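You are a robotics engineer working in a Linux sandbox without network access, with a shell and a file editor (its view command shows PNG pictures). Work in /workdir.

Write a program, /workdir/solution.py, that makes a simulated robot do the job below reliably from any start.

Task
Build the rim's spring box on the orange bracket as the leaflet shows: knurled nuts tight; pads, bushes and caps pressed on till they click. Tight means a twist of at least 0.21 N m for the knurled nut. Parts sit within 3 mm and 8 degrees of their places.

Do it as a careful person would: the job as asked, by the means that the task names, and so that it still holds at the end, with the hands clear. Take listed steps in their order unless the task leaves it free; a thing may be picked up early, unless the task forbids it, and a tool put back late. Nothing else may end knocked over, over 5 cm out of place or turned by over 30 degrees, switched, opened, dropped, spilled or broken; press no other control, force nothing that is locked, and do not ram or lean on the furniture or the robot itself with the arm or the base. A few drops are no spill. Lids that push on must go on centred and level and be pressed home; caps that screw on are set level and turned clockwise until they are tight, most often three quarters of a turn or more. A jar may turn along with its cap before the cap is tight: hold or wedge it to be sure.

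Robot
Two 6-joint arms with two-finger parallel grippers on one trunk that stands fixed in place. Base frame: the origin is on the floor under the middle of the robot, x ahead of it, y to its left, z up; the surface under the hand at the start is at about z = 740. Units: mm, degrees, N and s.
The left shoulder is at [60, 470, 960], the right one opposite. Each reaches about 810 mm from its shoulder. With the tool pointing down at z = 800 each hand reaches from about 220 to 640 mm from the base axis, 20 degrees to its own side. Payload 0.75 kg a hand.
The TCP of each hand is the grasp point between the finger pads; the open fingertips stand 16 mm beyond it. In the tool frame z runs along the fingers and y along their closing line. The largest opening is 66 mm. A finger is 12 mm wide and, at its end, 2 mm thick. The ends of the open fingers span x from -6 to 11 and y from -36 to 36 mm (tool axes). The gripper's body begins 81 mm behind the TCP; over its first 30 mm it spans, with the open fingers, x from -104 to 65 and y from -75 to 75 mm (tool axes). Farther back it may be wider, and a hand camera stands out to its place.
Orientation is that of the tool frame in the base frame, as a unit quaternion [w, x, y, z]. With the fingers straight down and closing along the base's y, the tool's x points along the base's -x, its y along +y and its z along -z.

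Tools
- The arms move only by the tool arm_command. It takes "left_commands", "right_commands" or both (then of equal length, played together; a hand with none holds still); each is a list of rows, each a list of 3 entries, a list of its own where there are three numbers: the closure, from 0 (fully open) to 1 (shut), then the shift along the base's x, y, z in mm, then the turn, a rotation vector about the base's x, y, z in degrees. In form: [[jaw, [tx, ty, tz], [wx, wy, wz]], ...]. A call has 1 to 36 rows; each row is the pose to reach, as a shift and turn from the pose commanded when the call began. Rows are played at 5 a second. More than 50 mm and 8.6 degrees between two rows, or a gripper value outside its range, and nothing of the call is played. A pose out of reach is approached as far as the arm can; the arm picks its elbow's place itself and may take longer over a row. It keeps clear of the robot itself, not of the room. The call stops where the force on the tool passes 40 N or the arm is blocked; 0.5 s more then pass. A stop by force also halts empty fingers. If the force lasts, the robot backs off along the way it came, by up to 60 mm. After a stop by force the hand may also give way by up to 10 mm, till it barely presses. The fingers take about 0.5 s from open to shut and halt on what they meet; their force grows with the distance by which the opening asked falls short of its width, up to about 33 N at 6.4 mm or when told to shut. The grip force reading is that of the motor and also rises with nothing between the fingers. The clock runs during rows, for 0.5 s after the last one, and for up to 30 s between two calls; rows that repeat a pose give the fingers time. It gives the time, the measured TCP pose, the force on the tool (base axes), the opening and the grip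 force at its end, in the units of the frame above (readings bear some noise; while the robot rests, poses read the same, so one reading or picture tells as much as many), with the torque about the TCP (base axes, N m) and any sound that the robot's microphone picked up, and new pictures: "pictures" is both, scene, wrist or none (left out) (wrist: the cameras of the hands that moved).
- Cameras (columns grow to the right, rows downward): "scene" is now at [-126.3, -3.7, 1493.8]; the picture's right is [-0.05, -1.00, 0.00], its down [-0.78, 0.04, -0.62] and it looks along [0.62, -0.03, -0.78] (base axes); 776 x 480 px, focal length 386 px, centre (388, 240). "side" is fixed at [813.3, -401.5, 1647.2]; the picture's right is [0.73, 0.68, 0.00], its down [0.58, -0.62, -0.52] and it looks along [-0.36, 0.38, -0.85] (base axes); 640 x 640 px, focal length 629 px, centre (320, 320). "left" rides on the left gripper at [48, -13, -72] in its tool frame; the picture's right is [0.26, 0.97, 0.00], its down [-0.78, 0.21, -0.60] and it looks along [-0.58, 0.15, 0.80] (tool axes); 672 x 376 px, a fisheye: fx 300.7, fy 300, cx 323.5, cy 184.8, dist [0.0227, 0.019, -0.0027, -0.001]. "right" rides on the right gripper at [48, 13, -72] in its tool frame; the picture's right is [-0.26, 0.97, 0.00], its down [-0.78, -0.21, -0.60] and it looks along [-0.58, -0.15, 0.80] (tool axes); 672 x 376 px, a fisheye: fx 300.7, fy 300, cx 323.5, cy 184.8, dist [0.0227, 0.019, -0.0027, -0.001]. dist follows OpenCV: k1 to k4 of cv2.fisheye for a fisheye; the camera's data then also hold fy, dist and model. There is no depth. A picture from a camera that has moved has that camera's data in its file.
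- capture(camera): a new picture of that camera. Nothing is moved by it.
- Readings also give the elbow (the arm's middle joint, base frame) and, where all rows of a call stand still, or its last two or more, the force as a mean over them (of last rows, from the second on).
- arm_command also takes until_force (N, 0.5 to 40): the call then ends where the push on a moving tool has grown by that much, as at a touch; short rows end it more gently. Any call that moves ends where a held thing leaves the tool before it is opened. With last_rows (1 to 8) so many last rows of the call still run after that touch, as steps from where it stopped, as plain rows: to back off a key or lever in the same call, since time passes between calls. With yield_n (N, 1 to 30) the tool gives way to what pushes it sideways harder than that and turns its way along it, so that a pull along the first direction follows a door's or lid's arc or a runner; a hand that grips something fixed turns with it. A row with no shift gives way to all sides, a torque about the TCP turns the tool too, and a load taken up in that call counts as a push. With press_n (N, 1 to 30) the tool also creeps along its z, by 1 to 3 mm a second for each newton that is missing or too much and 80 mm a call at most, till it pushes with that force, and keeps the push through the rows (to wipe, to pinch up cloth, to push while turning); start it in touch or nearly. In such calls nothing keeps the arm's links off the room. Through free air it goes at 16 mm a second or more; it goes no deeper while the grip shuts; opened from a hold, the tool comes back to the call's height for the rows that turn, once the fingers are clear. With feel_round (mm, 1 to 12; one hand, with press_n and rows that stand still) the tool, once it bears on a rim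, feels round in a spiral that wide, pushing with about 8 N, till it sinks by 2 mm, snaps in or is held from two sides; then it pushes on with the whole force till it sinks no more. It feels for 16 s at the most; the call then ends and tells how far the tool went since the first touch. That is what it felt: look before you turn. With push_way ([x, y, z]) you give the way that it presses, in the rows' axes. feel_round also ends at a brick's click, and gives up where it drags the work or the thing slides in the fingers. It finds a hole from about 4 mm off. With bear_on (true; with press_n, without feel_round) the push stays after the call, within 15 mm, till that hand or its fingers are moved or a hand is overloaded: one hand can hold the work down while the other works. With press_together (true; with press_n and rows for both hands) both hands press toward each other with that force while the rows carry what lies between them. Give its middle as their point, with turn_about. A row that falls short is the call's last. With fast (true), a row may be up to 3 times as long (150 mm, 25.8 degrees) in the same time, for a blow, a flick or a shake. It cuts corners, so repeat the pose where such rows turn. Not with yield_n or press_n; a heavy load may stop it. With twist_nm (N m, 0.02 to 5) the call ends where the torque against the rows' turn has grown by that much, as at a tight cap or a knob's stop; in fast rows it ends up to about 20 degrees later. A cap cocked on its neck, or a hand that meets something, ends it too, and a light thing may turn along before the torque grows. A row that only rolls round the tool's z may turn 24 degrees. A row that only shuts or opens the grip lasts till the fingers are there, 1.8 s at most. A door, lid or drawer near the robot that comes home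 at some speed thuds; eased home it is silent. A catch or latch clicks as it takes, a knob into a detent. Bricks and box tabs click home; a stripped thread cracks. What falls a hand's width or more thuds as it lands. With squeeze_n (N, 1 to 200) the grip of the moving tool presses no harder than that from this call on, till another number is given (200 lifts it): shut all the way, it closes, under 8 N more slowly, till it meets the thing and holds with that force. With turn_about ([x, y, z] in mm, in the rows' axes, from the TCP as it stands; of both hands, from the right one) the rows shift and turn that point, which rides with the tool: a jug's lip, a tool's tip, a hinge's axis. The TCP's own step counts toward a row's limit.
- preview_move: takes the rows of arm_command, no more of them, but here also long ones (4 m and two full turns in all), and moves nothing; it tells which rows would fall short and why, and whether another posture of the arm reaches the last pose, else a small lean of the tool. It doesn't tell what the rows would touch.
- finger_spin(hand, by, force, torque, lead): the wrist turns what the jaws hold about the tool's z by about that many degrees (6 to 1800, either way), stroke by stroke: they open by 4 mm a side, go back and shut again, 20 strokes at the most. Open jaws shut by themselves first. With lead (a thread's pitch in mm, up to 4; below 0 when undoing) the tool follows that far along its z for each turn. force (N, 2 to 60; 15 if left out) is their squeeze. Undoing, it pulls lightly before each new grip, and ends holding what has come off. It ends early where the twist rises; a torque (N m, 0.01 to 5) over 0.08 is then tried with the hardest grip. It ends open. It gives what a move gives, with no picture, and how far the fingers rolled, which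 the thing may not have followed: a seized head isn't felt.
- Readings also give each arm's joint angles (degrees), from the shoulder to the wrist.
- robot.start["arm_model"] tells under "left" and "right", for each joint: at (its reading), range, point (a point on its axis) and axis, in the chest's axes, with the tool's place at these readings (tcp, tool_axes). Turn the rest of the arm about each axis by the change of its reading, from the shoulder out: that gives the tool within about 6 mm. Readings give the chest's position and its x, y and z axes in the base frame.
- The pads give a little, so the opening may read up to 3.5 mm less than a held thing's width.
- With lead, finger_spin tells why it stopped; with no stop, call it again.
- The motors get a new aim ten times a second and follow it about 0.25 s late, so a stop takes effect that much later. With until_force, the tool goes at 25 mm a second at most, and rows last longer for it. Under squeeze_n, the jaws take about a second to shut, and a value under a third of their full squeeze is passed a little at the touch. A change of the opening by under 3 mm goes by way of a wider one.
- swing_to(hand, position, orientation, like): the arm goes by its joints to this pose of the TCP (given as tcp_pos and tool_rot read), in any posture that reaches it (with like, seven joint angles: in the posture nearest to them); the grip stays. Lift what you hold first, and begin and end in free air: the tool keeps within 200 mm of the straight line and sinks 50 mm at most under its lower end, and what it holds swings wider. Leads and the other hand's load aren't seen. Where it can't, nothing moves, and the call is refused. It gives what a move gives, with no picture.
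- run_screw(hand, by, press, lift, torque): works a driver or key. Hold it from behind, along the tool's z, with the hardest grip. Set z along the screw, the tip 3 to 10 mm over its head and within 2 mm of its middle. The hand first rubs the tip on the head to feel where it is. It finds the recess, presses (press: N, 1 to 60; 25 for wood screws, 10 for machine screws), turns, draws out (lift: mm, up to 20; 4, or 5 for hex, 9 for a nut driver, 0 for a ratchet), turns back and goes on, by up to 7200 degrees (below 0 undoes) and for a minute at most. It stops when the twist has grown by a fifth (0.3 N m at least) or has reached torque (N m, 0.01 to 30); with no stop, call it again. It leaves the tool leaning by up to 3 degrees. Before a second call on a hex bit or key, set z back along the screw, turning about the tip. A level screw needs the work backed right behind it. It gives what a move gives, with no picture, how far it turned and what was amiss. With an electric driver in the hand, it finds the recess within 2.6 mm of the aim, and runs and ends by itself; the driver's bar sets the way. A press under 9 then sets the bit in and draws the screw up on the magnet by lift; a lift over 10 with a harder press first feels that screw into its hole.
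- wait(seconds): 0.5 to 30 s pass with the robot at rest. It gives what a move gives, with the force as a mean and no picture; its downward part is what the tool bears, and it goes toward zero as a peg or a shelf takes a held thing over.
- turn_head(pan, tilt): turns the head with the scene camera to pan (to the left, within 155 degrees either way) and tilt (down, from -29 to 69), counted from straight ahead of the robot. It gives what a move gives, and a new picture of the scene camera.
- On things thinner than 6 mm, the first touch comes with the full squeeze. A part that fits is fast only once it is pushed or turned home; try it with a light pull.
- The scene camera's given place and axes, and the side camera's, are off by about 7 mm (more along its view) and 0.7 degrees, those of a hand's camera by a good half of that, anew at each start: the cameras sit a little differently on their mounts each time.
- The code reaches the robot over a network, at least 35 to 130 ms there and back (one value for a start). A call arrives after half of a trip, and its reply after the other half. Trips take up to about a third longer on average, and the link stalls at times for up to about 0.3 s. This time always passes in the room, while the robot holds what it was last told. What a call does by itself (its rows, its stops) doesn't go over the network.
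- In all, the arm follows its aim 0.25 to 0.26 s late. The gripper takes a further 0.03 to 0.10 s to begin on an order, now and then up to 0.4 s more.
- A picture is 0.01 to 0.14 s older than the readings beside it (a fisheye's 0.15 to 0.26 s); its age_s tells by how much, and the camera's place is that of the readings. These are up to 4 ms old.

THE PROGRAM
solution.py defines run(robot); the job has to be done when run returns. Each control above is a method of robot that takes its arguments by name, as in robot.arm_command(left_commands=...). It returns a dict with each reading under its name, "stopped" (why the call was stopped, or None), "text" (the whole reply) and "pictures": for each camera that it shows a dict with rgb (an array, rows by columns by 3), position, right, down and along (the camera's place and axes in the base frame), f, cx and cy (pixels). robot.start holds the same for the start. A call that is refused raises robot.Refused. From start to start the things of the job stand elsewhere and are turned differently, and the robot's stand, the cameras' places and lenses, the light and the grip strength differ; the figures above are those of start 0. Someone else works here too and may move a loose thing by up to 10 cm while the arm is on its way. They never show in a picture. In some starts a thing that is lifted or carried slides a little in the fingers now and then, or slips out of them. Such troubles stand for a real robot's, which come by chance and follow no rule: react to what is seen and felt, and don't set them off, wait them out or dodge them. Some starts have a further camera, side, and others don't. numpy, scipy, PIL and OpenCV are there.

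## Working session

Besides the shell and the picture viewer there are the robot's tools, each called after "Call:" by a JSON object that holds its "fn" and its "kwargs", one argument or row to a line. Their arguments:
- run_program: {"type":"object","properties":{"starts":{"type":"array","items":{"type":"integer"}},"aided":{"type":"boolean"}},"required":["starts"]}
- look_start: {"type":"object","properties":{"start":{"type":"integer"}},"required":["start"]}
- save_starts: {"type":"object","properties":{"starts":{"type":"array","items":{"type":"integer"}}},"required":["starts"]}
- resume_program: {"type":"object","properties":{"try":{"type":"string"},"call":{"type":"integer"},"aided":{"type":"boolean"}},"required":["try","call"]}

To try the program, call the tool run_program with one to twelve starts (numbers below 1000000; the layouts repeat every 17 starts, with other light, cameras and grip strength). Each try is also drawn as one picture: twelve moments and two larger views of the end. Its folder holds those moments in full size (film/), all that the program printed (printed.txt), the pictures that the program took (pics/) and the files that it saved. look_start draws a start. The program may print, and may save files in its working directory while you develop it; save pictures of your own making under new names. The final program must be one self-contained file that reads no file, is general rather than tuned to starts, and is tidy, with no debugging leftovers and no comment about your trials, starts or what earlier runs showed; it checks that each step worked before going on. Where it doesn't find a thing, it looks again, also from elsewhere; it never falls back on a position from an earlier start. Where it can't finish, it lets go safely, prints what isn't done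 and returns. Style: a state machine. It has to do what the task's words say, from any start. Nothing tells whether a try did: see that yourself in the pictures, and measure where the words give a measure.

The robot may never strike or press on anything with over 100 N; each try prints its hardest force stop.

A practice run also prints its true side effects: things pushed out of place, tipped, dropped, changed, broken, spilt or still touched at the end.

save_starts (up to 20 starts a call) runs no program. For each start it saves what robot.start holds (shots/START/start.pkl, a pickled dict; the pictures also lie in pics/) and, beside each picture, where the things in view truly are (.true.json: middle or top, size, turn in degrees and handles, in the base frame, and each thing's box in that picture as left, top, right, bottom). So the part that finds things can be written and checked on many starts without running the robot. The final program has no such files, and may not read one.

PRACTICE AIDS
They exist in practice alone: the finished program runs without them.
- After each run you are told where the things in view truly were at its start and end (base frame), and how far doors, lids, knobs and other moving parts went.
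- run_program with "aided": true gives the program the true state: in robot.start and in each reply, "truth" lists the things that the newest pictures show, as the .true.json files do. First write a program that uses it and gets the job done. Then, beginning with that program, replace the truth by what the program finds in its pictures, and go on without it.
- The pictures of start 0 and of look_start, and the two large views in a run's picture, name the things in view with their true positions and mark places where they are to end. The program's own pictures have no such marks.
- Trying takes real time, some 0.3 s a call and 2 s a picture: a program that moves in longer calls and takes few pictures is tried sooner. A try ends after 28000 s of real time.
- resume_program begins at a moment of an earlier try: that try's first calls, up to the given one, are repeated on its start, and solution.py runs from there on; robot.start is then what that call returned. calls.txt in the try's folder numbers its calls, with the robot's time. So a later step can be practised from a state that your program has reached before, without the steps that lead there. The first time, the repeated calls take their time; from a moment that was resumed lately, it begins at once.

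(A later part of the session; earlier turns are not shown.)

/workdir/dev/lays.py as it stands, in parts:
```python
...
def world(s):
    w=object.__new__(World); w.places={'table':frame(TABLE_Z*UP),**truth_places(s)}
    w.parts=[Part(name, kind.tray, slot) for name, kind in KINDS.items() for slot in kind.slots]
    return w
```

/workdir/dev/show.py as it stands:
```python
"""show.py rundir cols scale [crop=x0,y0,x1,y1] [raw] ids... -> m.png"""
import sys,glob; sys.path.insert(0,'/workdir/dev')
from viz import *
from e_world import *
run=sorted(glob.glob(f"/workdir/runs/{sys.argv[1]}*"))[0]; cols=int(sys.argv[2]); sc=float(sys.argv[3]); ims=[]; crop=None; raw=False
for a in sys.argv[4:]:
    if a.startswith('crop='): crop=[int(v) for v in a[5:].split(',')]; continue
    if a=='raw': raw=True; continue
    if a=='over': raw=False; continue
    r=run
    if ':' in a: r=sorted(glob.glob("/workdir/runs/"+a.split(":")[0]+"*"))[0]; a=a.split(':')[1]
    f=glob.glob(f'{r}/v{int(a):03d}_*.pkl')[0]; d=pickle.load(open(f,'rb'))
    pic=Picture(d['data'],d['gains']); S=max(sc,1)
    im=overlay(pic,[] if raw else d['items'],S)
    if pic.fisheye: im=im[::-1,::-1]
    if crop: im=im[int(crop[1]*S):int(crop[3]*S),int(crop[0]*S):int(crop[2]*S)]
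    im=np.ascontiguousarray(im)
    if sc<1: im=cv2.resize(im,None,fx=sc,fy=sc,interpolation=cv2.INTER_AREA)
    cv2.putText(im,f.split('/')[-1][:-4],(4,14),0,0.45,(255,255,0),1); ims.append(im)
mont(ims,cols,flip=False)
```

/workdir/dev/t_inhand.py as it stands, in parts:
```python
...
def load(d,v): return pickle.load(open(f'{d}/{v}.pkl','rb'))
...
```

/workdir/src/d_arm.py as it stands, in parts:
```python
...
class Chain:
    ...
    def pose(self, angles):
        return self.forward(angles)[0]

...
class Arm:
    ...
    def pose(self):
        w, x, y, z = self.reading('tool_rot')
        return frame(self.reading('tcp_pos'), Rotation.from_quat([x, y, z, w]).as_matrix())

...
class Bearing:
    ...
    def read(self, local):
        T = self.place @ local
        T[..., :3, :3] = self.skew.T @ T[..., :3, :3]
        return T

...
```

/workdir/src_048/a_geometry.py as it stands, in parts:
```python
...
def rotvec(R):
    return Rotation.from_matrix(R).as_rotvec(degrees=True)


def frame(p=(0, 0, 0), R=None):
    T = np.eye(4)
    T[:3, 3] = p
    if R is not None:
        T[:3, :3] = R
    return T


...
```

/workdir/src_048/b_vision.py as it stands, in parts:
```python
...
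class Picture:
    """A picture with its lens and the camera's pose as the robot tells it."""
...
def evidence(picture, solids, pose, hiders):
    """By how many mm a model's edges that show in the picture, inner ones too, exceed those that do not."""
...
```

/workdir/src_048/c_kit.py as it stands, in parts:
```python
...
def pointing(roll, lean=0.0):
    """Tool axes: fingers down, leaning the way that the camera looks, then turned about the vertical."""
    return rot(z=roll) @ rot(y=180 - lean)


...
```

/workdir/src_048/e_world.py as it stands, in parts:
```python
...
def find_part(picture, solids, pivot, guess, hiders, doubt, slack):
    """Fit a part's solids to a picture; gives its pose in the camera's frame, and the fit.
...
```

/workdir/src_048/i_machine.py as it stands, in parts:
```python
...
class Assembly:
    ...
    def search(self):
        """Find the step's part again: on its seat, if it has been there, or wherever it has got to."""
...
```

```bash
cd /workdir; python3 dev/show.py 048_start111 3 1 146 148 166 170 173 179
```

```text
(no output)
```

View /workdir/m.png

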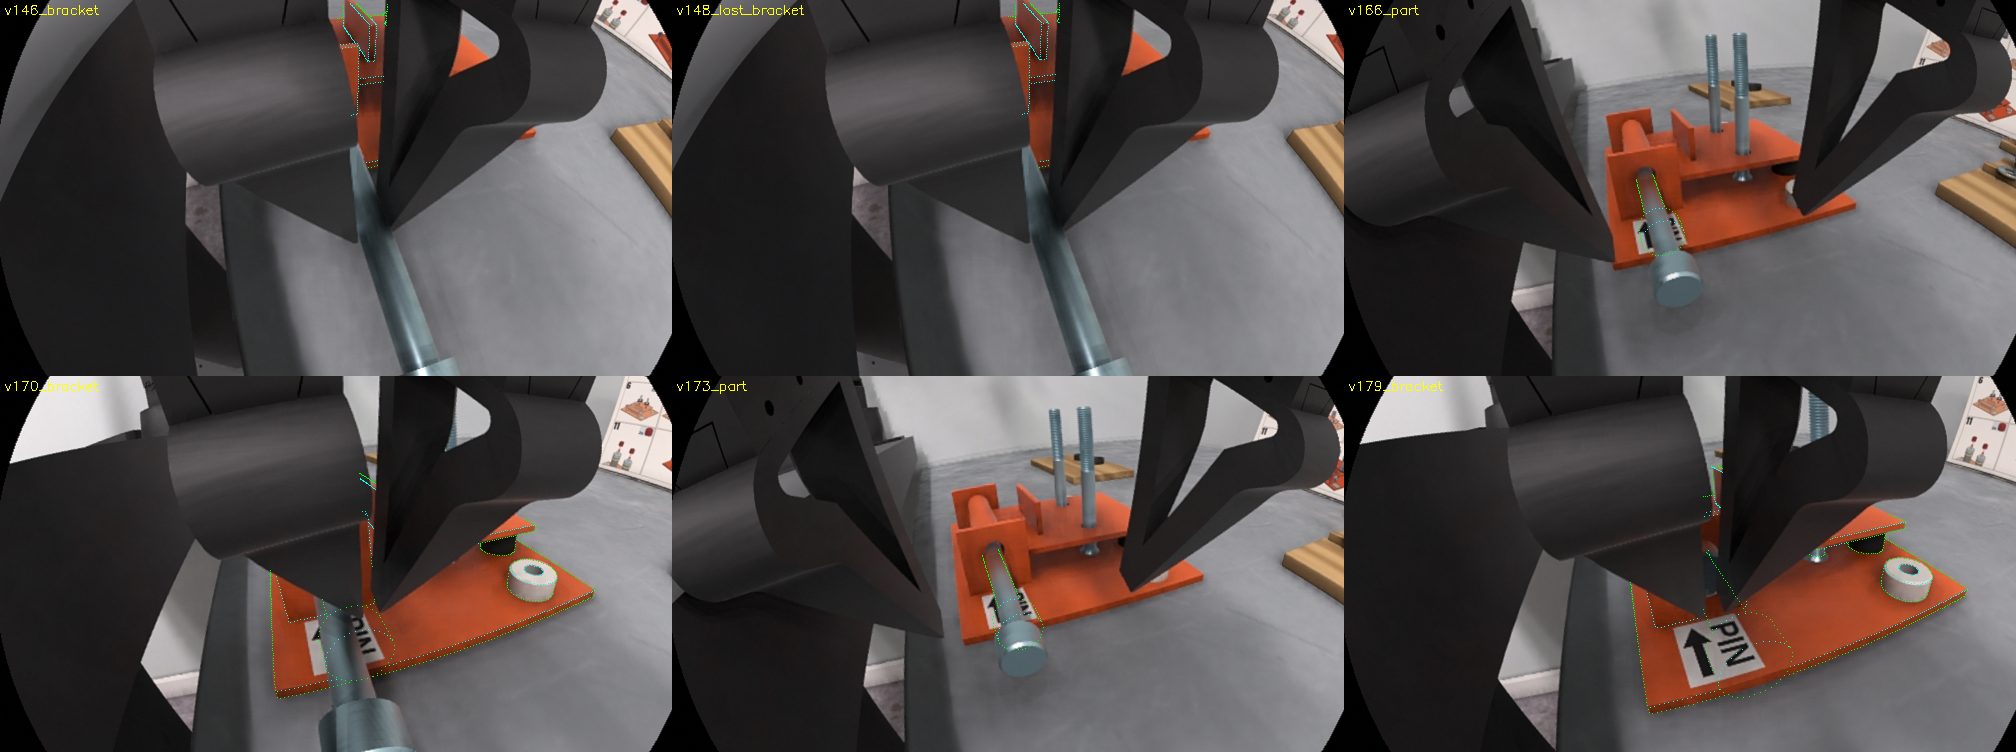

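```bash
cd /workdir; cat > dev/t_body.py <<'EOF'
import sys,glob,pickle,re; sys.path.insert(0,'/workdir/src')
from i_machine import *
def nums(s): return np.array([float(x) for x in s.split()])
for run in sorted(glob.glob('/workdir/runs/04[78]*')):
    f=run+'/ck_5.pkl'
    try: m=pickle.load(open(f,'rb'))
    except Exception as e: continue
    ch=m.job.hands['right'].chain; on=False; pts=[]; bad=[]; flag=False
    for l in open(run+'/log.txt'):
        if 'CKPT 5 ' in l: on=True
        if 'CKPT 6 ' in l: break
        if "robot's body" in l: flag=True
        k=re.search(r'#(\d+)\].*play \d+ cmd \[([^]]*)\] q \[([^]]*)\]',l)
        if on and k:
            c,q=nums(k[2]),nums(k[3]); T=ch.pose(c)
            if flag: bad.append((k[1],T[:3,3].round().tolist(),ch.pose(q)[:3,3].round().tolist(),rotvec(T[:3,:3]@pointing(90).T).round().tolist())); flag=False
            elif T[2,3]<830 and T[0,3]<300 and -250<T[1,3]<-50 and c[0]>40: pts.append((T[0,3].round(),T[1,3].round(),T[2,3].round(),k[1],rotvec(T[:3,:3]@pointing(90).T).round().tolist()))
    print(run[-12:],m.world.places['bracket'][:2,3].round(),[float(v) if not isinstance(v,(str,list)) else v for v in min(pts)] if pts else None,bad)
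EOF
python3 dev/t_body.py
```

```text
/047_start18 [318. -10.] [256.0, -140.0, 792.0, '263', [10.0, -0.0, 0.0]] []
/047_start19 [317.  -9.] [258.0, -142.0, 789.0, '223', [9.0, 1.0, 2.0]] []
/047_start20 [315.  -8.] [260.0, -138.0, 792.0, '249', [11.0, 1.0, 0.0]] []
/047_start21 [319. -19.] [260.0, -157.0, 789.0, '284', [10.0, 0.0, -0.0]] []
/047_start22 [318.  -8.] [267.0, -146.0, 787.0, '277', [7.0, 3.0, 3.0]] []
/047_start23 [316. -11.] [254.0, -185.0, 793.0, '268', [24.0, -1.0, 4.0]] []
/047_start24 [317.  -9.] [282.0, -174.0, 794.0, '316', [25.0, -2.0, -1.0]] []
/047_start25 [314. -16.] [244.0, -73.0, 780.0, '321', [26.0, -3.0, 6.0]] [('373', [246.0, -138.0, 771.0], [251.0, -148.0, 780.0], [24.0, -4.0, 5.0])]
/047_start27 [315.  -5.] [258.0, -135.0, 794.0, '268', [11.0, -1.0, 1.0]] []
/047_start28 [319.  -8.] [289.0, -150.0, 799.0, '271', [12.0, 1.0, 2.0]] []
/047_start30 [318. -10.] [256.0, -188.0, 767.0, '347', [22.0, -2.0, 1.0]] []
/047_start31 [318. -12.] [290.0, -153.0, 796.0, '274', [12.0, 0.0, 2.0]] []
048_start102 [317.  -8.] [272.0, -165.0, 794.0, '275', [24.0, 0.0, 0.0]] []
048_start104 [317. -10.] [246.0, -157.0, 789.0, '273', [9.0, 1.0, 3.0]] []
048_start105 [316.  -7.] [260.0, -194.0, 794.0, '289', [24.0, 1.0, -1.0]] []
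048_start107 [318. -10.] [250.0, -143.0, 787.0, '274', [8.0, 2.0, 2.0]] []
048_start108 [316. -10.] [261.0, -73.0, 779.0, '257', [1.0, -4.0, 3.0]] []
048_start110 [318. -10.] [269.0, -153.0, 791.0, '305', [10.0, -5.0, 8.0]] []
048_start111 [315. -15.] [225.0, -156.0, 767.0, '376', [22.0, -0.0, 2.0]] [('288', [230.0, -139.0, 782.0], [229.0, -142.0, 818.0], [7.0, -2.0, 1.0]), ('296', [233.0, -134.0, 796.0], [232.0, -135.0, 809.0], [7.0, -1.0, -0.0]), ('345', [230.0, -140.0, 805.0], [236.0, -154.0, 801.0], [24.0, -2.0, 2.0]), ('371', [232.0, -141.0, 792.0], [237.0, -135.0, 800.0], [23.0, -0.0, 1.0])]
048_start112 [311.  -1.] [252.0, -170.0, 771.0, '320', [23.0, -1.0, -0.0]] []
048_start114 [315.  -9.] [260.0, -133.0, 793.0, '254', [10.0, 0.0, -0.0]] []
048_start116 [318. -11.] [259.0, -187.0, 794.0, '314', [23.0, 2.0, 1.0]] []
048_start117 [319.  -2.] [268.0, -183.0, 794.0, '286', [23.0, 1.0, 3.0]] []
048_start118 [318.  -7.] [273.0, -146.0, 799.0, '265', [2.0, -2.0, 1.0]] []
```

```bash
cd /workdir; cat > dev/t_pin.py <<'EOF'
import sys,glob,pickle,re; sys.path.insert(0,'/workdir/src')
from e_world import *
import e_world
e_world.log=lambda *a:None; e_world.keep=lambda *a,**k:None
for run in sorted(glob.glob('/workdir/runs/04[78]*')):
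    L=open(run+'/log.txt').read().split('\n')
    for i,l in enumerate(L):
        if 'INSPECT pin [' in l:
            v=re.search(r'v\d+_part',L[i-1])[0]; d=pickle.load(open(f'{run}/{v}.pkl','rb'))
            a=float(re.search(r'part \[([^]]*)\]',L[i-1])[1].split()[2]); b=float(re.search(r'pin \[([^]]*)\]',l)[1].split()[2])
            if abs(a-b)<5: continue
            pic=Picture(d['data'],d['gains']); solids,pose,hiders=d['items'][0]
            out=[]
            for c in np.linspace(-82.25,-4.75,6):
                g=d['guess']@frame((c+43.5)*UP)
                found,fit=find_part(pic,KINDS['pin'].solids,frame(),g,hiders,(1.5,1.5,7.75,0,0,0),(0.7,0.7,7.75,1,1,1))
                z=(inv(d['guess'])@found)[2,3]-43.5
                out.append((fit.share,z,fit.cover,fit.count,evidence(pic,solids,found,hiders)))
            out.sort(reverse=True)
            print(run[-8:],v[:4],'was',b,l.split(']')[2][:11],'|',' | '.join('%.0f s%.2f c%.2f n%d e%.0f'%(z,s,c,n,e) for s,z,c,n,e in out[:3]))
EOF
python3 dev/t_pin.py
```

```text
_start18 v135 was -72.3  0.95 0.68  | -72 s0.95 c0.68 n187 e104 | -73 s0.94 c0.68 n185 e104 | -62 s0.74 c0.58 n128 e74
_start18 v153 was -35.3  0.38 0.72  | 0 s0.70 c0.55 n53 e51 | -35 s0.37 c0.73 n48 e23 | -28 s0.30 c0.72 n34 e19
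_start18 v170 was 0.2  0.72 0.57  | 0 s0.75 c0.57 n57 e53 | -36 s0.51 c0.52 n94 e61 | -10 s0.43 c0.38 n30 e8
_start19 v129 was -73.5  0.85 0.69  | -73 s0.85 c0.69 n168 e104 | -74 s0.84 c0.69 n167 e104 | -63 s0.77 c0.55 n135 e80
_start19 v147 was -0.1  0.75 0.54  | -0 s0.76 c0.54 n58 e54 | -35 s0.52 c0.48 n95 e62 | -60 s0.34 c0.79 n55 e-35
_start20 v135 was -78.5  0.95 0.71  | -78 s0.95 c0.71 n198 e124 | -79 s0.95 c0.71 n198 e123 | -58 s0.82 c0.48 n135 e74
_start20 v153 was -35.7  0.33 0.67  | 0 s0.84 c0.52 n64 e54 | -61 s0.36 c0.68 n65 e-18 | -36 s0.33 c0.67 n43 e40
_start21 v145 was -76.8  0.85 0.68  | -77 s0.85 c0.69 n173 e91 | -77 s0.83 c0.68 n170 e91 | -58 s0.78 c0.41 n128 e78
_start21 v164 was -35.1  0.32 0.74  | -0 s0.72 c0.52 n55 e52 | -60 s0.44 c0.60 n78 e-5 | -59 s0.43 c0.60 n76 e-4
_start22 v147 was -61.4  0.78 0.71  | -72 s0.95 c0.77 n181 e113 | -72 s0.94 c0.77 n184 e112 | -58 s0.78 c0.68 n127 e76
_start22 v166 was 0.3  0.72 0.56  | 0 s0.72 c0.56 n55 e55 | -36 s0.47 c0.58 n80 e55 | -61 s0.33 c0.78 n50 e-24
_start23 v130 was -75.6  0.85 0.67  | -76 s0.85 c0.66 n171 e107 | -75 s0.84 c0.67 n169 e106 | -65 s0.73 c0.54 n129 e68
_start23 v149 was 0.1  0.63 0.55  | 0 s0.63 c0.55 n48 e46 | -12 s0.32 c0.43 n25 e4 | -36 s0.29 c0.54 n38 e-2
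_start24 v153 was -76.9  0.79 0.72  | -77 s0.79 c0.72 n163 e97 | -77 s0.79 c0.71 n163 e97 | -63 s0.69 c0.53 n122 e61
_start24 v171 was -34.5  0.39 0.71  | 0 s0.74 c0.54 n56 e53 | -35 s0.39 c0.71 n50 e26 | -58 s0.34 c0.72 n48 e-3
_start25 v133 was -66.5  0.84 0.33  | -68 s0.85 c0.33 n152 e91 | -62 s0.81 c0.30 n133 e85 | -90 s0.76 c0.49 n174 e87
_start25 v143 was -44.3  0.42 0.85  | -28 s0.56 c0.61 n67 e6 | -44 s0.44 c0.85 n67 e9 | -44 s0.42 c0.85 n65 e9
_start25 v146 was -48.2  0.81 0.45  | -48 s0.80 c0.45 n118 e74 | -48 s0.79 c0.45 n117 e74 | -76 s0.68 c0.63 n143 e41
_start25 v156 was -44.3  0.44 0.85  | -28 s0.47 c0.61 n57 e12 | -44 s0.44 c0.85 n67 e9 | -44 s0.43 c0.85 n67 e9
_start25 v159 was -49.4  0.75 0.44  | -49 s0.75 c0.44 n111 e72 | -46 s0.70 c0.41 n100 e67 | -78 s0.41 c0.61 n87 e15
_start25 v169 was -45.0  0.51 0.86  | -28 s0.56 c0.63 n67 e17 | -45 s0.51 c0.86 n79 e14 | -45 s0.49 c0.86 n76 e14
_start25 v172 was -49.5  0.71 0.47  | -46 s0.73 c0.43 n103 e64 | -50 s0.71 c0.47 n107 e70 | -77 s0.43 c0.62 n92 e18
_start25 v175 was -45.0  0.32 0.62  | -28 s0.45 c0.45 n64 e-2 | -45 s0.35 c0.60 n66 e3 | -62 s0.35 c0.65 n78 e-7
_start27 v141 was -74.9  0.9 0.67 T | -75 s0.90 c0.67 n180 e119 | -75 s0.89 c0.67 n178 e119 | -64 s0.80 c0.55 n140 e87
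_start27 v160 was 0.3  0.91 0.56  | 0 s0.91 c0.56 n69 e54 | -10 s0.44 c0.39 n31 e8 | -52 s0.35 c0.54 n72 e7
_start28 v145 was -76.0  0.93 0.65  | -76 s0.93 c0.65 n188 e117 | -76 s0.93 c0.65 n187 e117 | -56 s0.79 c0.39 n126 e67
_start28 v164 was 0.1  0.78 0.56  | 0 s0.78 c0.56 n59 e50 | -61 s0.39 c0.59 n74 e-22 | -53 s0.35 c0.54 n72 e-20
_start28 v184 was -4.0  0.83 0.56  | -4 s0.83 c0.56 n63 e53 | -14 s0.50 c0.44 n40 e4 | -63 s0.30 c0.78 n52 e-50
_start28 v190 was -4.6  0.79 0.55  | -5 s0.79 c0.55 n60 e48 | -15 s0.53 c0.45 n42 e5 | -37 s0.35 c0.57 n46 e-13
_start28 v207 was -13.3  0.6 0.66 T | -11 s0.99 c0.70 n73 e56 | -19 s0.64 c0.72 n60 e11 | -82 s0.38 c0.88 n60 e-30
_start28 v227 was -39.5  0.34 0.78  | -1 s0.72 c0.61 n55 e56 | -11 s0.44 c0.41 n30 e4 | -67 s0.37 c0.67 n80 e-50
_start28 v239 was -0.0  0.87 0.56  | -0 s0.88 c0.56 n67 e51 | -10 s0.40 c0.37 n29 e1 | -55 s0.33 c0.55 n66 e-28
_start30 v159 was -72.6  0.88 0.69  | -72 s0.88 c0.69 n172 e107 | -73 s0.88 c0.68 n173 e107 | -62 s0.78 c0.53 n134 e69
_start30 v176 was 0.1  0.68 0.53  | 0 s0.70 c0.53 n53 e46 | -59 s0.36 c0.77 n55 e-24 | -83 s0.35 c0.74 n49 e-19
_start30 v197 was -0.1  0.68 0.57  | -0 s0.71 c0.57 n54 e52 | -38 s0.38 c0.49 n57 e1 | -10 s0.38 c0.39 n27 e8
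_start31 v150 was -76.2  0.95 0.66  | -76 s0.96 c0.66 n193 e96 | -76 s0.94 c0.66 n189 e96 | -52 s0.76 c0.35 n112 e45
_start31 v169 was -36.4  0.33 0.56  | -0 s0.68 c0.56 n52 e47 | -53 s0.35 c0.57 n73 e-11 | -36 s0.33 c0.56 n43 e-2
_start31 v184 was -0.3  0.67 0.57  | -0 s0.67 c0.57 n51 e46 | -10 s0.40 c0.40 n29 e5 | -54 s0.30 c0.56 n62 e-13
start102 v134 was -74.1  0.92 0.66  | -74 s0.93 c0.66 n183 e112 | -74 s0.93 c0.66 n183 e112 | -64 s0.74 c0.55 n128 e78
start102 v152 was -35.3  0.39 0.72  | 0 s0.67 c0.54 n51 e52 | -29 s0.43 c0.71 n49 e27 | -35 s0.39 c0.71 n50 e25
start102 v167 was -37.0  0.3 0.8  | 0 s0.78 c0.57 n59 e56 | -10 s0.40 c0.41 n28 e5 | -63 s0.34 c0.68 n62 e-33
start104 v143 was -73.9  0.94 0.68  | -74 s0.94 c0.68 n186 e109 | -74 s0.93 c0.68 n185 e109 | -48 s0.77 c0.31 n109 e70
start104 v162 was -36.8  0.47 0.52  | 0 s0.66 c0.57 n50 e51 | -37 s0.47 c0.52 n87 e61 | -9 s0.43 c0.41 n30 e10
start104 v181 was 0.1  0.8 0.59  | 0 s0.82 c0.59 n62 e53 | -39 s0.39 c0.49 n59 e-1 | -10 s0.38 c0.39 n26 e0
start105 v142 was -73.0  0.95 0.67  | -73 s0.96 c0.67 n189 e112 | -73 s0.95 c0.67 n187 e112 | -62 s0.75 c0.54 n129 e72
start105 v160 was 0.1  0.79 0.56  | 0 s0.79 c0.56 n60 e53 | -37 s0.40 c0.47 n61 e9 | -50 s0.38 c0.53 n77 e-1
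start105 v187 was -0.2  0.82 0.56  | -0 s0.82 c0.56 n62 e55 | -10 s0.39 c0.38 n28 e8 | -55 s0.27 c0.56 n55 e-17
start107 v144 was -72.9  0.93 0.7  | -73 s0.94 c0.70 n186 e122 | -73 s0.92 c0.70 n183 e121 | -52 s0.76 c0.50 n112 e83
start107 v162 was -35.4  0.33 0.71  | 0 s0.68 c0.53 n52 e50 | -35 s0.34 c0.71 n44 e29 | -28 s0.34 c0.70 n38 e23
start108 v127 was -73.6  0.89 0.69  | -74 s0.90 c0.69 n177 e95 | -73 s0.90 c0.69 n175 e94 | -66 s0.81 c0.64 n147 e64
start108 v145 was -35.4  0.42 0.51  | 0 s0.70 c0.55 n53 e46 | -35 s0.35 c0.56 n58 e47 | -60 s0.31 c0.75 n48 e-31
start108 v162 was 0.2  0.82 0.58  | 0 s0.84 c0.58 n64 e51 | -10 s0.38 c0.36 n26 e2 | -38 s0.27 c0.54 n35 e-12
start110 v155 was -57.1  0.86 0.52  | -58 s0.88 c0.52 n143 e95 | -77 s0.87 c0.64 n177 e117 | -57 s0.87 c0.52 n141 e93
start110 v166 was -41.9  0.73 0.9  | -57 s0.76 c0.90 n125 e87 | -57 s0.76 c0.90 n125 e87 | -42 s0.73 c0.90 n109 e23
start110 v169 was -45.9  0.66 0.6  | -59 s0.88 c0.68 n152 e104 | -71 s0.66 c0.77 n131 e34 | -47 s0.64 c0.60 n93 e83
start110 v186 was -35.1  0.36 0.7  | 0 s0.74 c0.54 n56 e52 | -35 s0.35 c0.70 n45 e29 | -28 s0.31 c0.70 n35 e21
start111 v160 was -59.7  0.81 0.54  | -80 s0.93 c0.66 n193 e118 | -59 s0.82 c0.54 n134 e91 | -61 s0.78 c0.54 n130 e93
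start111 v163 was -44.4  0.62 0.86  | -44 s0.63 c0.87 n97 e14 | -45 s0.62 c0.86 n96 e15 | -28 s0.55 c0.61 n66 e-4
start111 v166 was -48.8  0.7 0.45  | -78 s0.92 c0.69 n194 e90 | -78 s0.91 c0.70 n192 e89 | -48 s0.69 c0.43 n101 e67
start111 v173 was -60.8  0.48 0.59  | -45 s0.52 c0.35 n72 e60 | -61 s0.47 c0.59 n81 e67 | -60 s0.45 c0.59 n77 e66
start111 v191 was -0.3  0.76 0.57  | -0 s0.76 c0.57 n58 e54 | -10 s0.38 c0.40 n27 e6 | -53 s0.32 c0.54 n65 e-6
start112 v145 was -75.7  0.8 0.65  | -75 s0.81 c0.65 n162 e104 | -63 s0.77 c0.47 n133 e70 | -76 s0.77 c0.64 n154 e104
start112 v163 was -0.2  0.79 0.54  | -0 s0.78 c0.54 n59 e50 | -10 s0.49 c0.36 n36 e10 | -36 s0.44 c0.59 n70 e42
start114 v137 was -76.1  0.84 0.67  | -76 s0.84 c0.67 n170 e107 | -76 s0.83 c0.67 n167 e106 | -65 s0.75 c0.54 n133 e73
start114 v156 was 0.2  0.72 0.55  | 0 s0.72 c0.55 n55 e55 | -36 s0.33 c0.70 n43 e35 | -62 s0.32 c0.76 n51 e-36
start116 v147 was -74.8  0.97 0.67  | -75 s0.96 c0.67 n193 e113 | -75 s0.96 c0.66 n193 e114 | -63 s0.74 c0.53 n128 e70
start116 v166 was -35.9  0.29 0.56  | -0 s0.67 c0.54 n51 e42 | -36 s0.46 c0.43 n78 e10 | -49 s0.43 c0.51 n89 e-4
start117 v134 was -73.1  0.91 0.66  | -73 s0.92 c0.66 n180 e112 | -73 s0.91 c0.66 n178 e111 | -62 s0.78 c0.51 n134 e80
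start117 v151 was -36.3  0.35 0.77  | -0 s0.82 c0.55 n62 e56 | -62 s0.44 c0.62 n88 e-19 | -86 s0.37 c0.67 n61 e-19
start118 v140 was -70.3  0.95 0.67  | -70 s0.95 c0.67 n181 e111 | -71 s0.95 c0.67 n181 e111 | -60 s0.78 c0.56 n133 e73
start118 v158 was 0.1  0.63 0.54  | 0 s0.63 c0.54 n48 e46 | -35 s0.37 c0.67 n48 e20 | -59 s0.36 c0.74 n53 e-25
start118 v175 was -0.1  0.75 0.58  | -0 s0.74 c0.58 n56 e55 | -10 s0.38 c0.39 n26 e1 | -43 s0.27 c0.44 n39 e-7
```

```bash
cd /workdir; for d in runs/04[78]*; do echo -n "${d:5} "; sed -n '/==== FIT pin$/,/==== FIX pin$/p' $d/log.txt | grep -E "sight" | sed -E 's/.*share ([0-9.]+) ([0-9]+).*/\1:\2/; s/.*failed bracket ([0-9.]{4}).* ([0-9]+) v.*/FAIL\1:\2/' | tr '\n' ' '; echo; done; grep -h "sight failed" runs/04[78]*/log.txt | cut -c1-100 | wc -l; grep "sight failed" runs/048*/log.txt | cut -c1-130
```

```text
047_start18 0.91:95 0.86:60 
047_start19 0.88:126 0.92:61 0.83:52 
047_start20 0.95:101 0.95:57 
047_start21 0.94:96 0.96:44 0.93:40 
047_start22 0.93:114 0.75:40 0.88:46 
047_start23 0.92:73 0.85:52 0.93:51 0.9:46 
047_start24 0.93:95 0.9:73 0.83:65 
047_start25 0.96:113 0.62:36 0.85:91 
047_start27 0.95:87 0.91:50 
047_start28 0.96:94 0.76:34 0.93:42 
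047_start30 0.96:110 0.89:57 0.92:54 0.92:61 
047_start31 0.91:74 0.88:30 0.88:35 
048_start102 0.98:109 0.8:32 
048_start104 0.94:124 0.96:65 0.95:62 
048_start105 0.97:77 0.95:42 0.81:44 
048_start107 0.86:89 0.67:35 
048_start108 0.95:81 0.79:33 
048_start110 0.96:92 0.9:45 
048_start111 0.74:58 0.81:39 FAIL0.57:26 0.82:56 0.81:38 0.88:45 
048_start112 0.9:89 1.0:31 0.94:50 0.9:46 0.91:51 
048_start114 0.88:101 0.97:61 
048_start116 0.86:101 0.85:60 
048_start117 0.94:102 0.91:39 
048_start118 0.96:96 0.82:54 0.79:46 0.94:64 
11
runs/048_start107/log.txt:[ 375.9 #212] sight failed rocker 0.24064171122994651 45 v101_lost_rocker
runs/048_start107/log.txt:[ 718.3 #390] sight failed left tray 0.1308139534883721 45 v177_lost_left_tray
runs/048_start107/log.txt:[ 728.6 #397] sight failed left tray 0.03367875647668394 13 v179_lost_left_tray
runs/048_start111/log.txt:[ 565.4 #320] sight failed bracket 0.5777777777777777 26 v148_lost_bracket
runs/048_start114/log.txt:[1305.0 #734] sight failed right tray 0.0 0 v351_lost_right_tray
runs/048_start114/log.txt:[1348.1 #749] sight failed bracket 0.0 0 v363_lost_bracket
```

```bash
cd /workdir; W=160 ./L 048_start114 "CKPT 13 " "play|settle|roll" | sed -n '1,140p'
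```

```text
639 CKPT 13 call 639
639 ==== FETCH washer
639 hold washer tool [3.9 -3.9 89.9] 14.0
641 sight right tray [-1.2 -0.7 -1.4 -0.1 -0.2 -0.2] share 0.99 196 v290_right_tray
641 part [0. 0.1 -0.1 -0. 0. 0.] share 0.99 cover 1.0 77 v291_part
643 sight right tray [-0.1 0.1 -0.2 0.1 0.1 0.] share 0.99 182 v292_right_tray
643 part [0. 0.1 -0.1 -0. 0. 0.] share 0.95 cover 1.0 74 v293_part
649 gap 22.9 20.9
649 off [-0.6 -0.4 1.]
650 sight right tray [0.2 -0.3 -0.2 0.1 -0. 0.] share 1.0 125 v294_right_tray
650 off [-0.3 -0.6 1.]
650 part [-0.4 -0. 0.1 -0. 0.2 0.] share 0.86 cover 0.95 66 v295_part
650 in hand washer [-0.4 -0. 0.1 -0. 0.2 0.] 0.86
651 ==== FIT washer
651 place [2.9 -4.6 66.] 7.0
653 sight bracket [-0.7 0.3 -0.7 0.1 0.3 0.] share 0.84 320 v296_bracket
653 part [0.1 -0.1 -0.2 -0. 0.4 0.] share 0.82 cover 0.91 64 v297_part
653 in hand washer [0. -0.1 -0.1 -0. 0.4 0.] 0.82
655 sight bracket [-0.2 -0.1 0.1 -0.1 -0.1 -0.1] share 0.83 313 v298_bracket
655 part [0. -0. -0. -0. 0. 0.] share 0.9 cover 0.91 70 v299_part
655 in hand washer [0. -0. 0. -0. 0. 0.] 0.9
655 line up 0.9 9.0 [0.1 0. -0.1]
663 sight bracket [0.1 0.4 0.1 0.1 -0. -0.1] share 0.81 306 v300_bracket
663 part [0. -0. 0. -0. 0. 0.] share 0.91 cover 0.91 71 v301_part
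663 in hand washer [0. -0. 0. -0. 0. 0.] 0.91
663 line up 0.3 7.1 [-0.2 -0.3 0.3]
664 dip [0.8 -0.3 17.3] [-1.7, -2.5, 0.9]
665 sight bracket [0.6 -0.3 0.1 -0. -0.2 0.1] share 0.77 281 v302_bracket
665 part [0.2 -0.1 -0.4 -0. -0.1 0.] share 0.92 cover 0.9 72 v303_part
665 in hand washer [0.2 -0.1 -0.4 -0. -0.1 0.] 0.92
665 ==== FIX washer
666 feed 0.0 [1.3 -0.4 -0.2] [-0. -0.1 0.] [0.5, 0.9, 1.9]
669 ==== SECURE washer
669 ==== CHECK washer
671 sight bracket [-0.5 0.3 -0.3 0.1 0.1 0.1] share 0.88 347 v304_bracket
671 part [-0.4 -0.1 -0.1 -0.1 -0.1 0.] share 0.97 cover 1.0 64 v305_part
671 INSPECT washer [-0.4 -0.1 -0.1 -0.1 -0.1 0.] 0.97 1.0 
671 ==== NEXT washer
671 CKPT 14 call 671
671 ==== FETCH washer
671 hold washer tool [0. 0. 90.] 11.0
673 sight right tray [0.8 -0.1 0.4 -0.2 -0.3 0.] share 0.96 249 v306_right_tray
673 part [0.1 -0.1 -0. -0. -0. 0.] share 1.0 cover 1.0 78 v307_part
675 sight right tray [0.1 0.1 -0.3 0. -0. 0.] share 0.95 236 v308_right_tray
675 part [0.1 0. -0.1 -0. 0. 0.] share 1.0 cover 1.0 78 v309_part
678 gap 23.0 21.6
678 off [2.1 -0.4 0.7]
679 sight right tray [0.2 0.1 0.3 0.2 -0. 0.] share 0.96 180 v310_right_tray
679 off [2.1 -0.6 0.4]
679 part [-1.5 -0.1 -0.1 -0. 0.1 -0.] share 0.88 cover 0.79 69 v311_part
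679 in hand washer [-1.5 -0.1 -0.1 -0. 0.1 -0.] 0.88
680 ==== FIT washer
680 place [0. -0.1 60.] 6.0
682 sight bracket [0.5 -0.8 0.6 -0.1 -0.2 0.1] share 0.86 355 v312_bracket
682 part [0.4 -0. -0.6 -0. 0.1 -0.] share 0.92 cover 0.73 72 v313_part
682 in hand washer [0.4 -0. -0.6 -0. 0.1 -0.] 0.92
685 sight bracket [0.3 -0.4 -0.3 -0.1 0. 0.] share 0.84 337 v314_bracket
685 part [0. -0. -0. -0. 0. -0.] share 0.95 cover 0.77 74 v315_part
685 in hand washer [0. -0. -0. -0. 0. -0.] 0.95
685 line up 0.6 11.2 [0.2 0.1 0.1]
686 dip [-1.2 -0.3 20.3] [0.4, 0.0, 6.2]
687 push 5 6.3 [-1.4 -0.7 18.4] [0.1 1.7 0.] [1.4, 1.8, 6.3]
688 sight bracket [0.3 0.5 0.1 0.1 0.1 -0.] share 0.85 321 v316_bracket
688 part [0.3 0. -0.1 -0. -0.2 0.] share 0.76 cover 0.99 59 v317_part
688 in hand washer [0.4 0. -0.1 -0. -0.2 0.] 0.76
688 ==== FIX washer
689 feed 0.0 [-0.1 -0.3 3.5] [-0. -0.2 -0.1] [1.3, 1.9, 11.3]
692 ==== SECURE washer
692 ==== CHECK washer
694 sight bracket [-0.1 0.2 0.1 0.1 0. 0.1] share 0.84 406 v318_bracket
694 part [0. 0.2 1.6 -0. 0. -0.] share 0.26 cover 0.04 17 v319_part
694 INSPECT washer [0. 0.2 1.6 -0. 0. -0.] 0.26 0.04 
694 TROUBLE the washer is not on its seat
694 ==== RECOVER washer
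694 CKPT trouble694 call 694
699 ==== SEARCH washer
701 sight bracket [-0.3 -0.2 -0.2 0. 0. 0.] share 0.86 501 v321_bracket
701 part [0.1 0.1 0.2 -0.1 0.1 0.] share 0.29 cover 0.26 22 v322_part
701 INSPECT washer [0.1 0.1 11.9 -0.1 0.1 0.] 0.29 0.26 
704 survey bracket [314.1 -9.9] 0.1 0.55 0.81
704 survey right tray [468.6 -233.1] 4.9 0.74 0.96
704 survey left tray [483.8 232.3] -1.5 0.86 0.99
704 survey rack [690.8 -295.1] -3.5 0.69 0.87
704 HUNT washer [337.2 -36.9 82.5] [(0.35, [420.0, -125.0, 0.0]), (0.36, [385.0, -235.0, 0.0]), (0.38, [390.0, -265.0, 0.0]), (0.34, [665.0, -215.0, 0.0])] v324
706 sight right tray [4.4 -1.5 -0.2 -0.4 0.3 0.4] share 0.82 346 v325_right_tray
706 LOOK FOR washer [420. -125. 0.] 125 [(np.float64(1.37), 'bracket', [321.0, -82.0, 5.0], [-0.0, 0.0, 1.0]), (np.float64(-0.04), 'table', [565.0, -204.0, 1.0]
708 sight bracket [-1.6 2.2 1. 0.2 0.1 -0.2] share 0.83 497 v327_bracket
708 LOOK FOR washer [321.4 -81.7 4.6] 60.5 [] v328_hunt
710 sight bracket [0.3 -0.7 0.1 -0.1 -0.3 -0.2] share 0.87 542 v329_bracket
710 LOOK FOR washer [337.2 -36.9 82.5] 125 [(np.float64(0.61), 'table', [703.0, -153.0, 2.0], [0.0, -0.0, 1.0]), (np.float64(0.28), 'table', [503.0, -121.0, 1.0
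712 sight rack [3.3 1.6 -3.8 0.6 1. -0.8] share 0.91 222 v331_rack
712 LOOK FOR washer [702.6 -152.9 1.5] 60.5 [] v332_hunt
714 sight right tray [1.1 -0.1 1. -0.1 -0. -0.1] share 0.92 462 v333_right_tray
714 LOOK FOR washer [385. -235. 0.] 125 [(np.float64(1.37), 'bracket', [325.0, -82.0, 5.0], [0.0, 0.0, 1.0]), (np.float64(0.62), 'table', [279.0, 106.0, 1.0], [
716 sight bracket [0.9 0.7 0. -0. 0.2 0.2] share 0.81 473 v335_bracket
716 LOOK FOR washer [324.7 -82.1 4.5] 60.5 [] v336_hunt
719 sight bracket [-0.7 -2.7 -0.1 0.3 -0.5 0.5] share 0.79 417 v337_bracket
719 LOOK FOR washer [278.6 106.2 0.6] 60.5 [] v338_hunt
722 sight rack [1. -0.2 -0.2 0.1 -0.2 0.3] share 0.94 284 v339_rack
722 LOOK FOR washer [665. -215. 0.] 125 [(np.float64(-0.05), 'table', [705.0, -131.0, 1.0], [-0.0, -0.0, 1.0]), (np.float64(-0.12), 'table', [669.0, -161.0, 1.0
724 sight right tray [0.1 -0.2 -0.5 0.1 0. 0.1] share 0.97 455 v341_right_tray
724 LOOK FOR washer [330. -220. 0.] 125 [(np.float64(0.77), 'table', [679.0, -158.0, 1.0], [0.0, -0.0, 1.0]), (np.float64(0.28), 'table', [477.0, -114.0, 1.0], 
726 sight rack [-0.5 -0.1 0.6 0.3 0.6 0.1] share 0.88 195 v343_rack
726 LOOK FOR washer [678.7 -158.3 1.] 60.5 [(np.float64(-0.17), 'table', [681.0, -135.0, 1.0], [-0.0, 0.0, 1.0])] v344_hunt
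728 sight right tray [0.1 2. 0.5 0.1 0. -0.1] share 1.0 145 v345_right_tray
728 LOOK FOR washer [560. -220. 0.] 125 [(np.float64(0.53), 'table', [662.0, -340.0, 1.0], [-0.0, 0.0, 1.0]), (np.float64(0.33), 'table', [668.0, -188.0, 1.0], 
730 sight rack [0.7 0.6 -1.4 -0.2 -0.3 0.3] share 0.97 139 v347_rack
730 LOOK FOR washer [662. -339.6 0.9] 60.5 [(np.float64(-0.24), 'table', [659.0, -368.0, 1.0], [0.0, 0.0, 1.0]), (np.float64(-0.25), 'table', [662.0, -332.0, 1.
732 sight bracket [-0.8 -0.4 -0.3 0. -0.2 -0.2] share 0.83 447 v349_bracket
732 LOOK FOR washer [330. -1. 0.] 125 [(np.float64(0.26), 'table', [689.0, -143.0, 1.0], [-0.0, 0.0, 1.0]), (np.float64(0.11), 'table', [451.0, -121.0, 1.0], [-
734 sight failed right tray 0.0 0 v351_lost_right_tray
734 LOOK FOR washer [560. -1. 0.] 125 [(np.float64(0.44), 'table', [725.0, -144.0, 2.0], [0.0, 0.0, 1.0]), (np.float64(0.44), 'table', [472.0, 132.0, 1.0], [-0.
736 sight rack [-0.4 -0.2 -0.4 0.3 0.2 -0.4] share 0.88 200 v353_rack
736 LOOK FOR washer [725.2 -143.6 1.6] 60.5 [] v354_hunt
739 sight left tray [3.7 1.3 -1.4 -0.4 -0.7 -0.7] share 1.0 208 v355_left_tray
739 LOOK FOR washer [471.7 132.4 1.] 60.5 [] v356_hunt
741 sight left tray [-1.7 0.8 -0.3 0.1 0.3 -0.] share 0.99 260 v357_left_tray
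741 LOOK FOR washer [330. 220. 0.] 125 [(np.float64(0.56), 'table', [532.0, -125.0, 2.0], [-0.0, -0.0, 1.0]), (np.float64(0.3), 'table', [481.0, -129.0, 2.0], [
744 sight right tray [-1.4 -0.4 0.1 -0.1 -0. 0.] share 1.0 134 v359_right_tray
744 LOOK FOR washer [531.8 -124.7 2.1] 60.5 [] v360_hunt
747 sight left tray [2.7 -1.8 -0.1 -0.1 -0. -0.7] share 1.0 145 v361_left_tray
747 LOOK FOR washer [560. 220. 0.] 125 [(np.float64(-0.03), 'table', [543.0, 135.0, 1.0], [-0.0, 0.0, 1.0]), (np.float64(-0.03), 'table', [544.0, 153.0, 1.0], [
747 ==== SECURE washer
747 ==== CHECK washer
749 sight failed bracket 0.0 0 v363_lost_bracket
749 TROUBLE the bracket is not where it was
749 ==== RECOVER washer
749 CKPT trouble749 call 749
757 ==== SEARCH washer
760 sight bracket [0.3 -0.4 0.1 0.2 -0.1 0.2] share 0.86 510 v366_bracket
760 part [0.1 0.1 0.1 -0.1 0.1 0.] share 0.31 cover 0.25 23 v367_part
760 INSPECT washer [0.1 0.1 11.8 -0.1 0.1 0.] 0.31 0.25 
763 survey bracket [314.1 -9.9] 0.1 0.55 0.81
763 survey right tray [468.6 -233.1] 4.9 0.74 0.96
763 survey left tray [484.1 232.2] -1.5 0.85 0.94
763 survey rack [690.8 -295.1] -3.4 0.69 0.85
763 HUNT washer [336.2 -37.9 82.5] [(0.37, [420.0, -125.0, 0.0]), (0.35, [385.0, -235.0, 0.0]), (0.38, [390.0, -265.0, 0.0]), (0.35, [665.0, -215.0, 0.0])] v369
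765 sight right tray [-6.2 -0.5 -0. -0.2 0.2 0.2] share 0.88 352 v370_right_tray
765 LOOK FOR washer [420. -125. 0.] 125 [(np.float64(1.23), 'bracket', [321.0, -82.0, 5.0], [-0.0, 0.0, 1.0]), (np.float64(0.74), 'table', [294.0, 119.0, 1.0], 
767 sight bracket [-1.6 1.2 0.6 0.1 0.1 -0.1] share 0.83 493 v372_bracket
```

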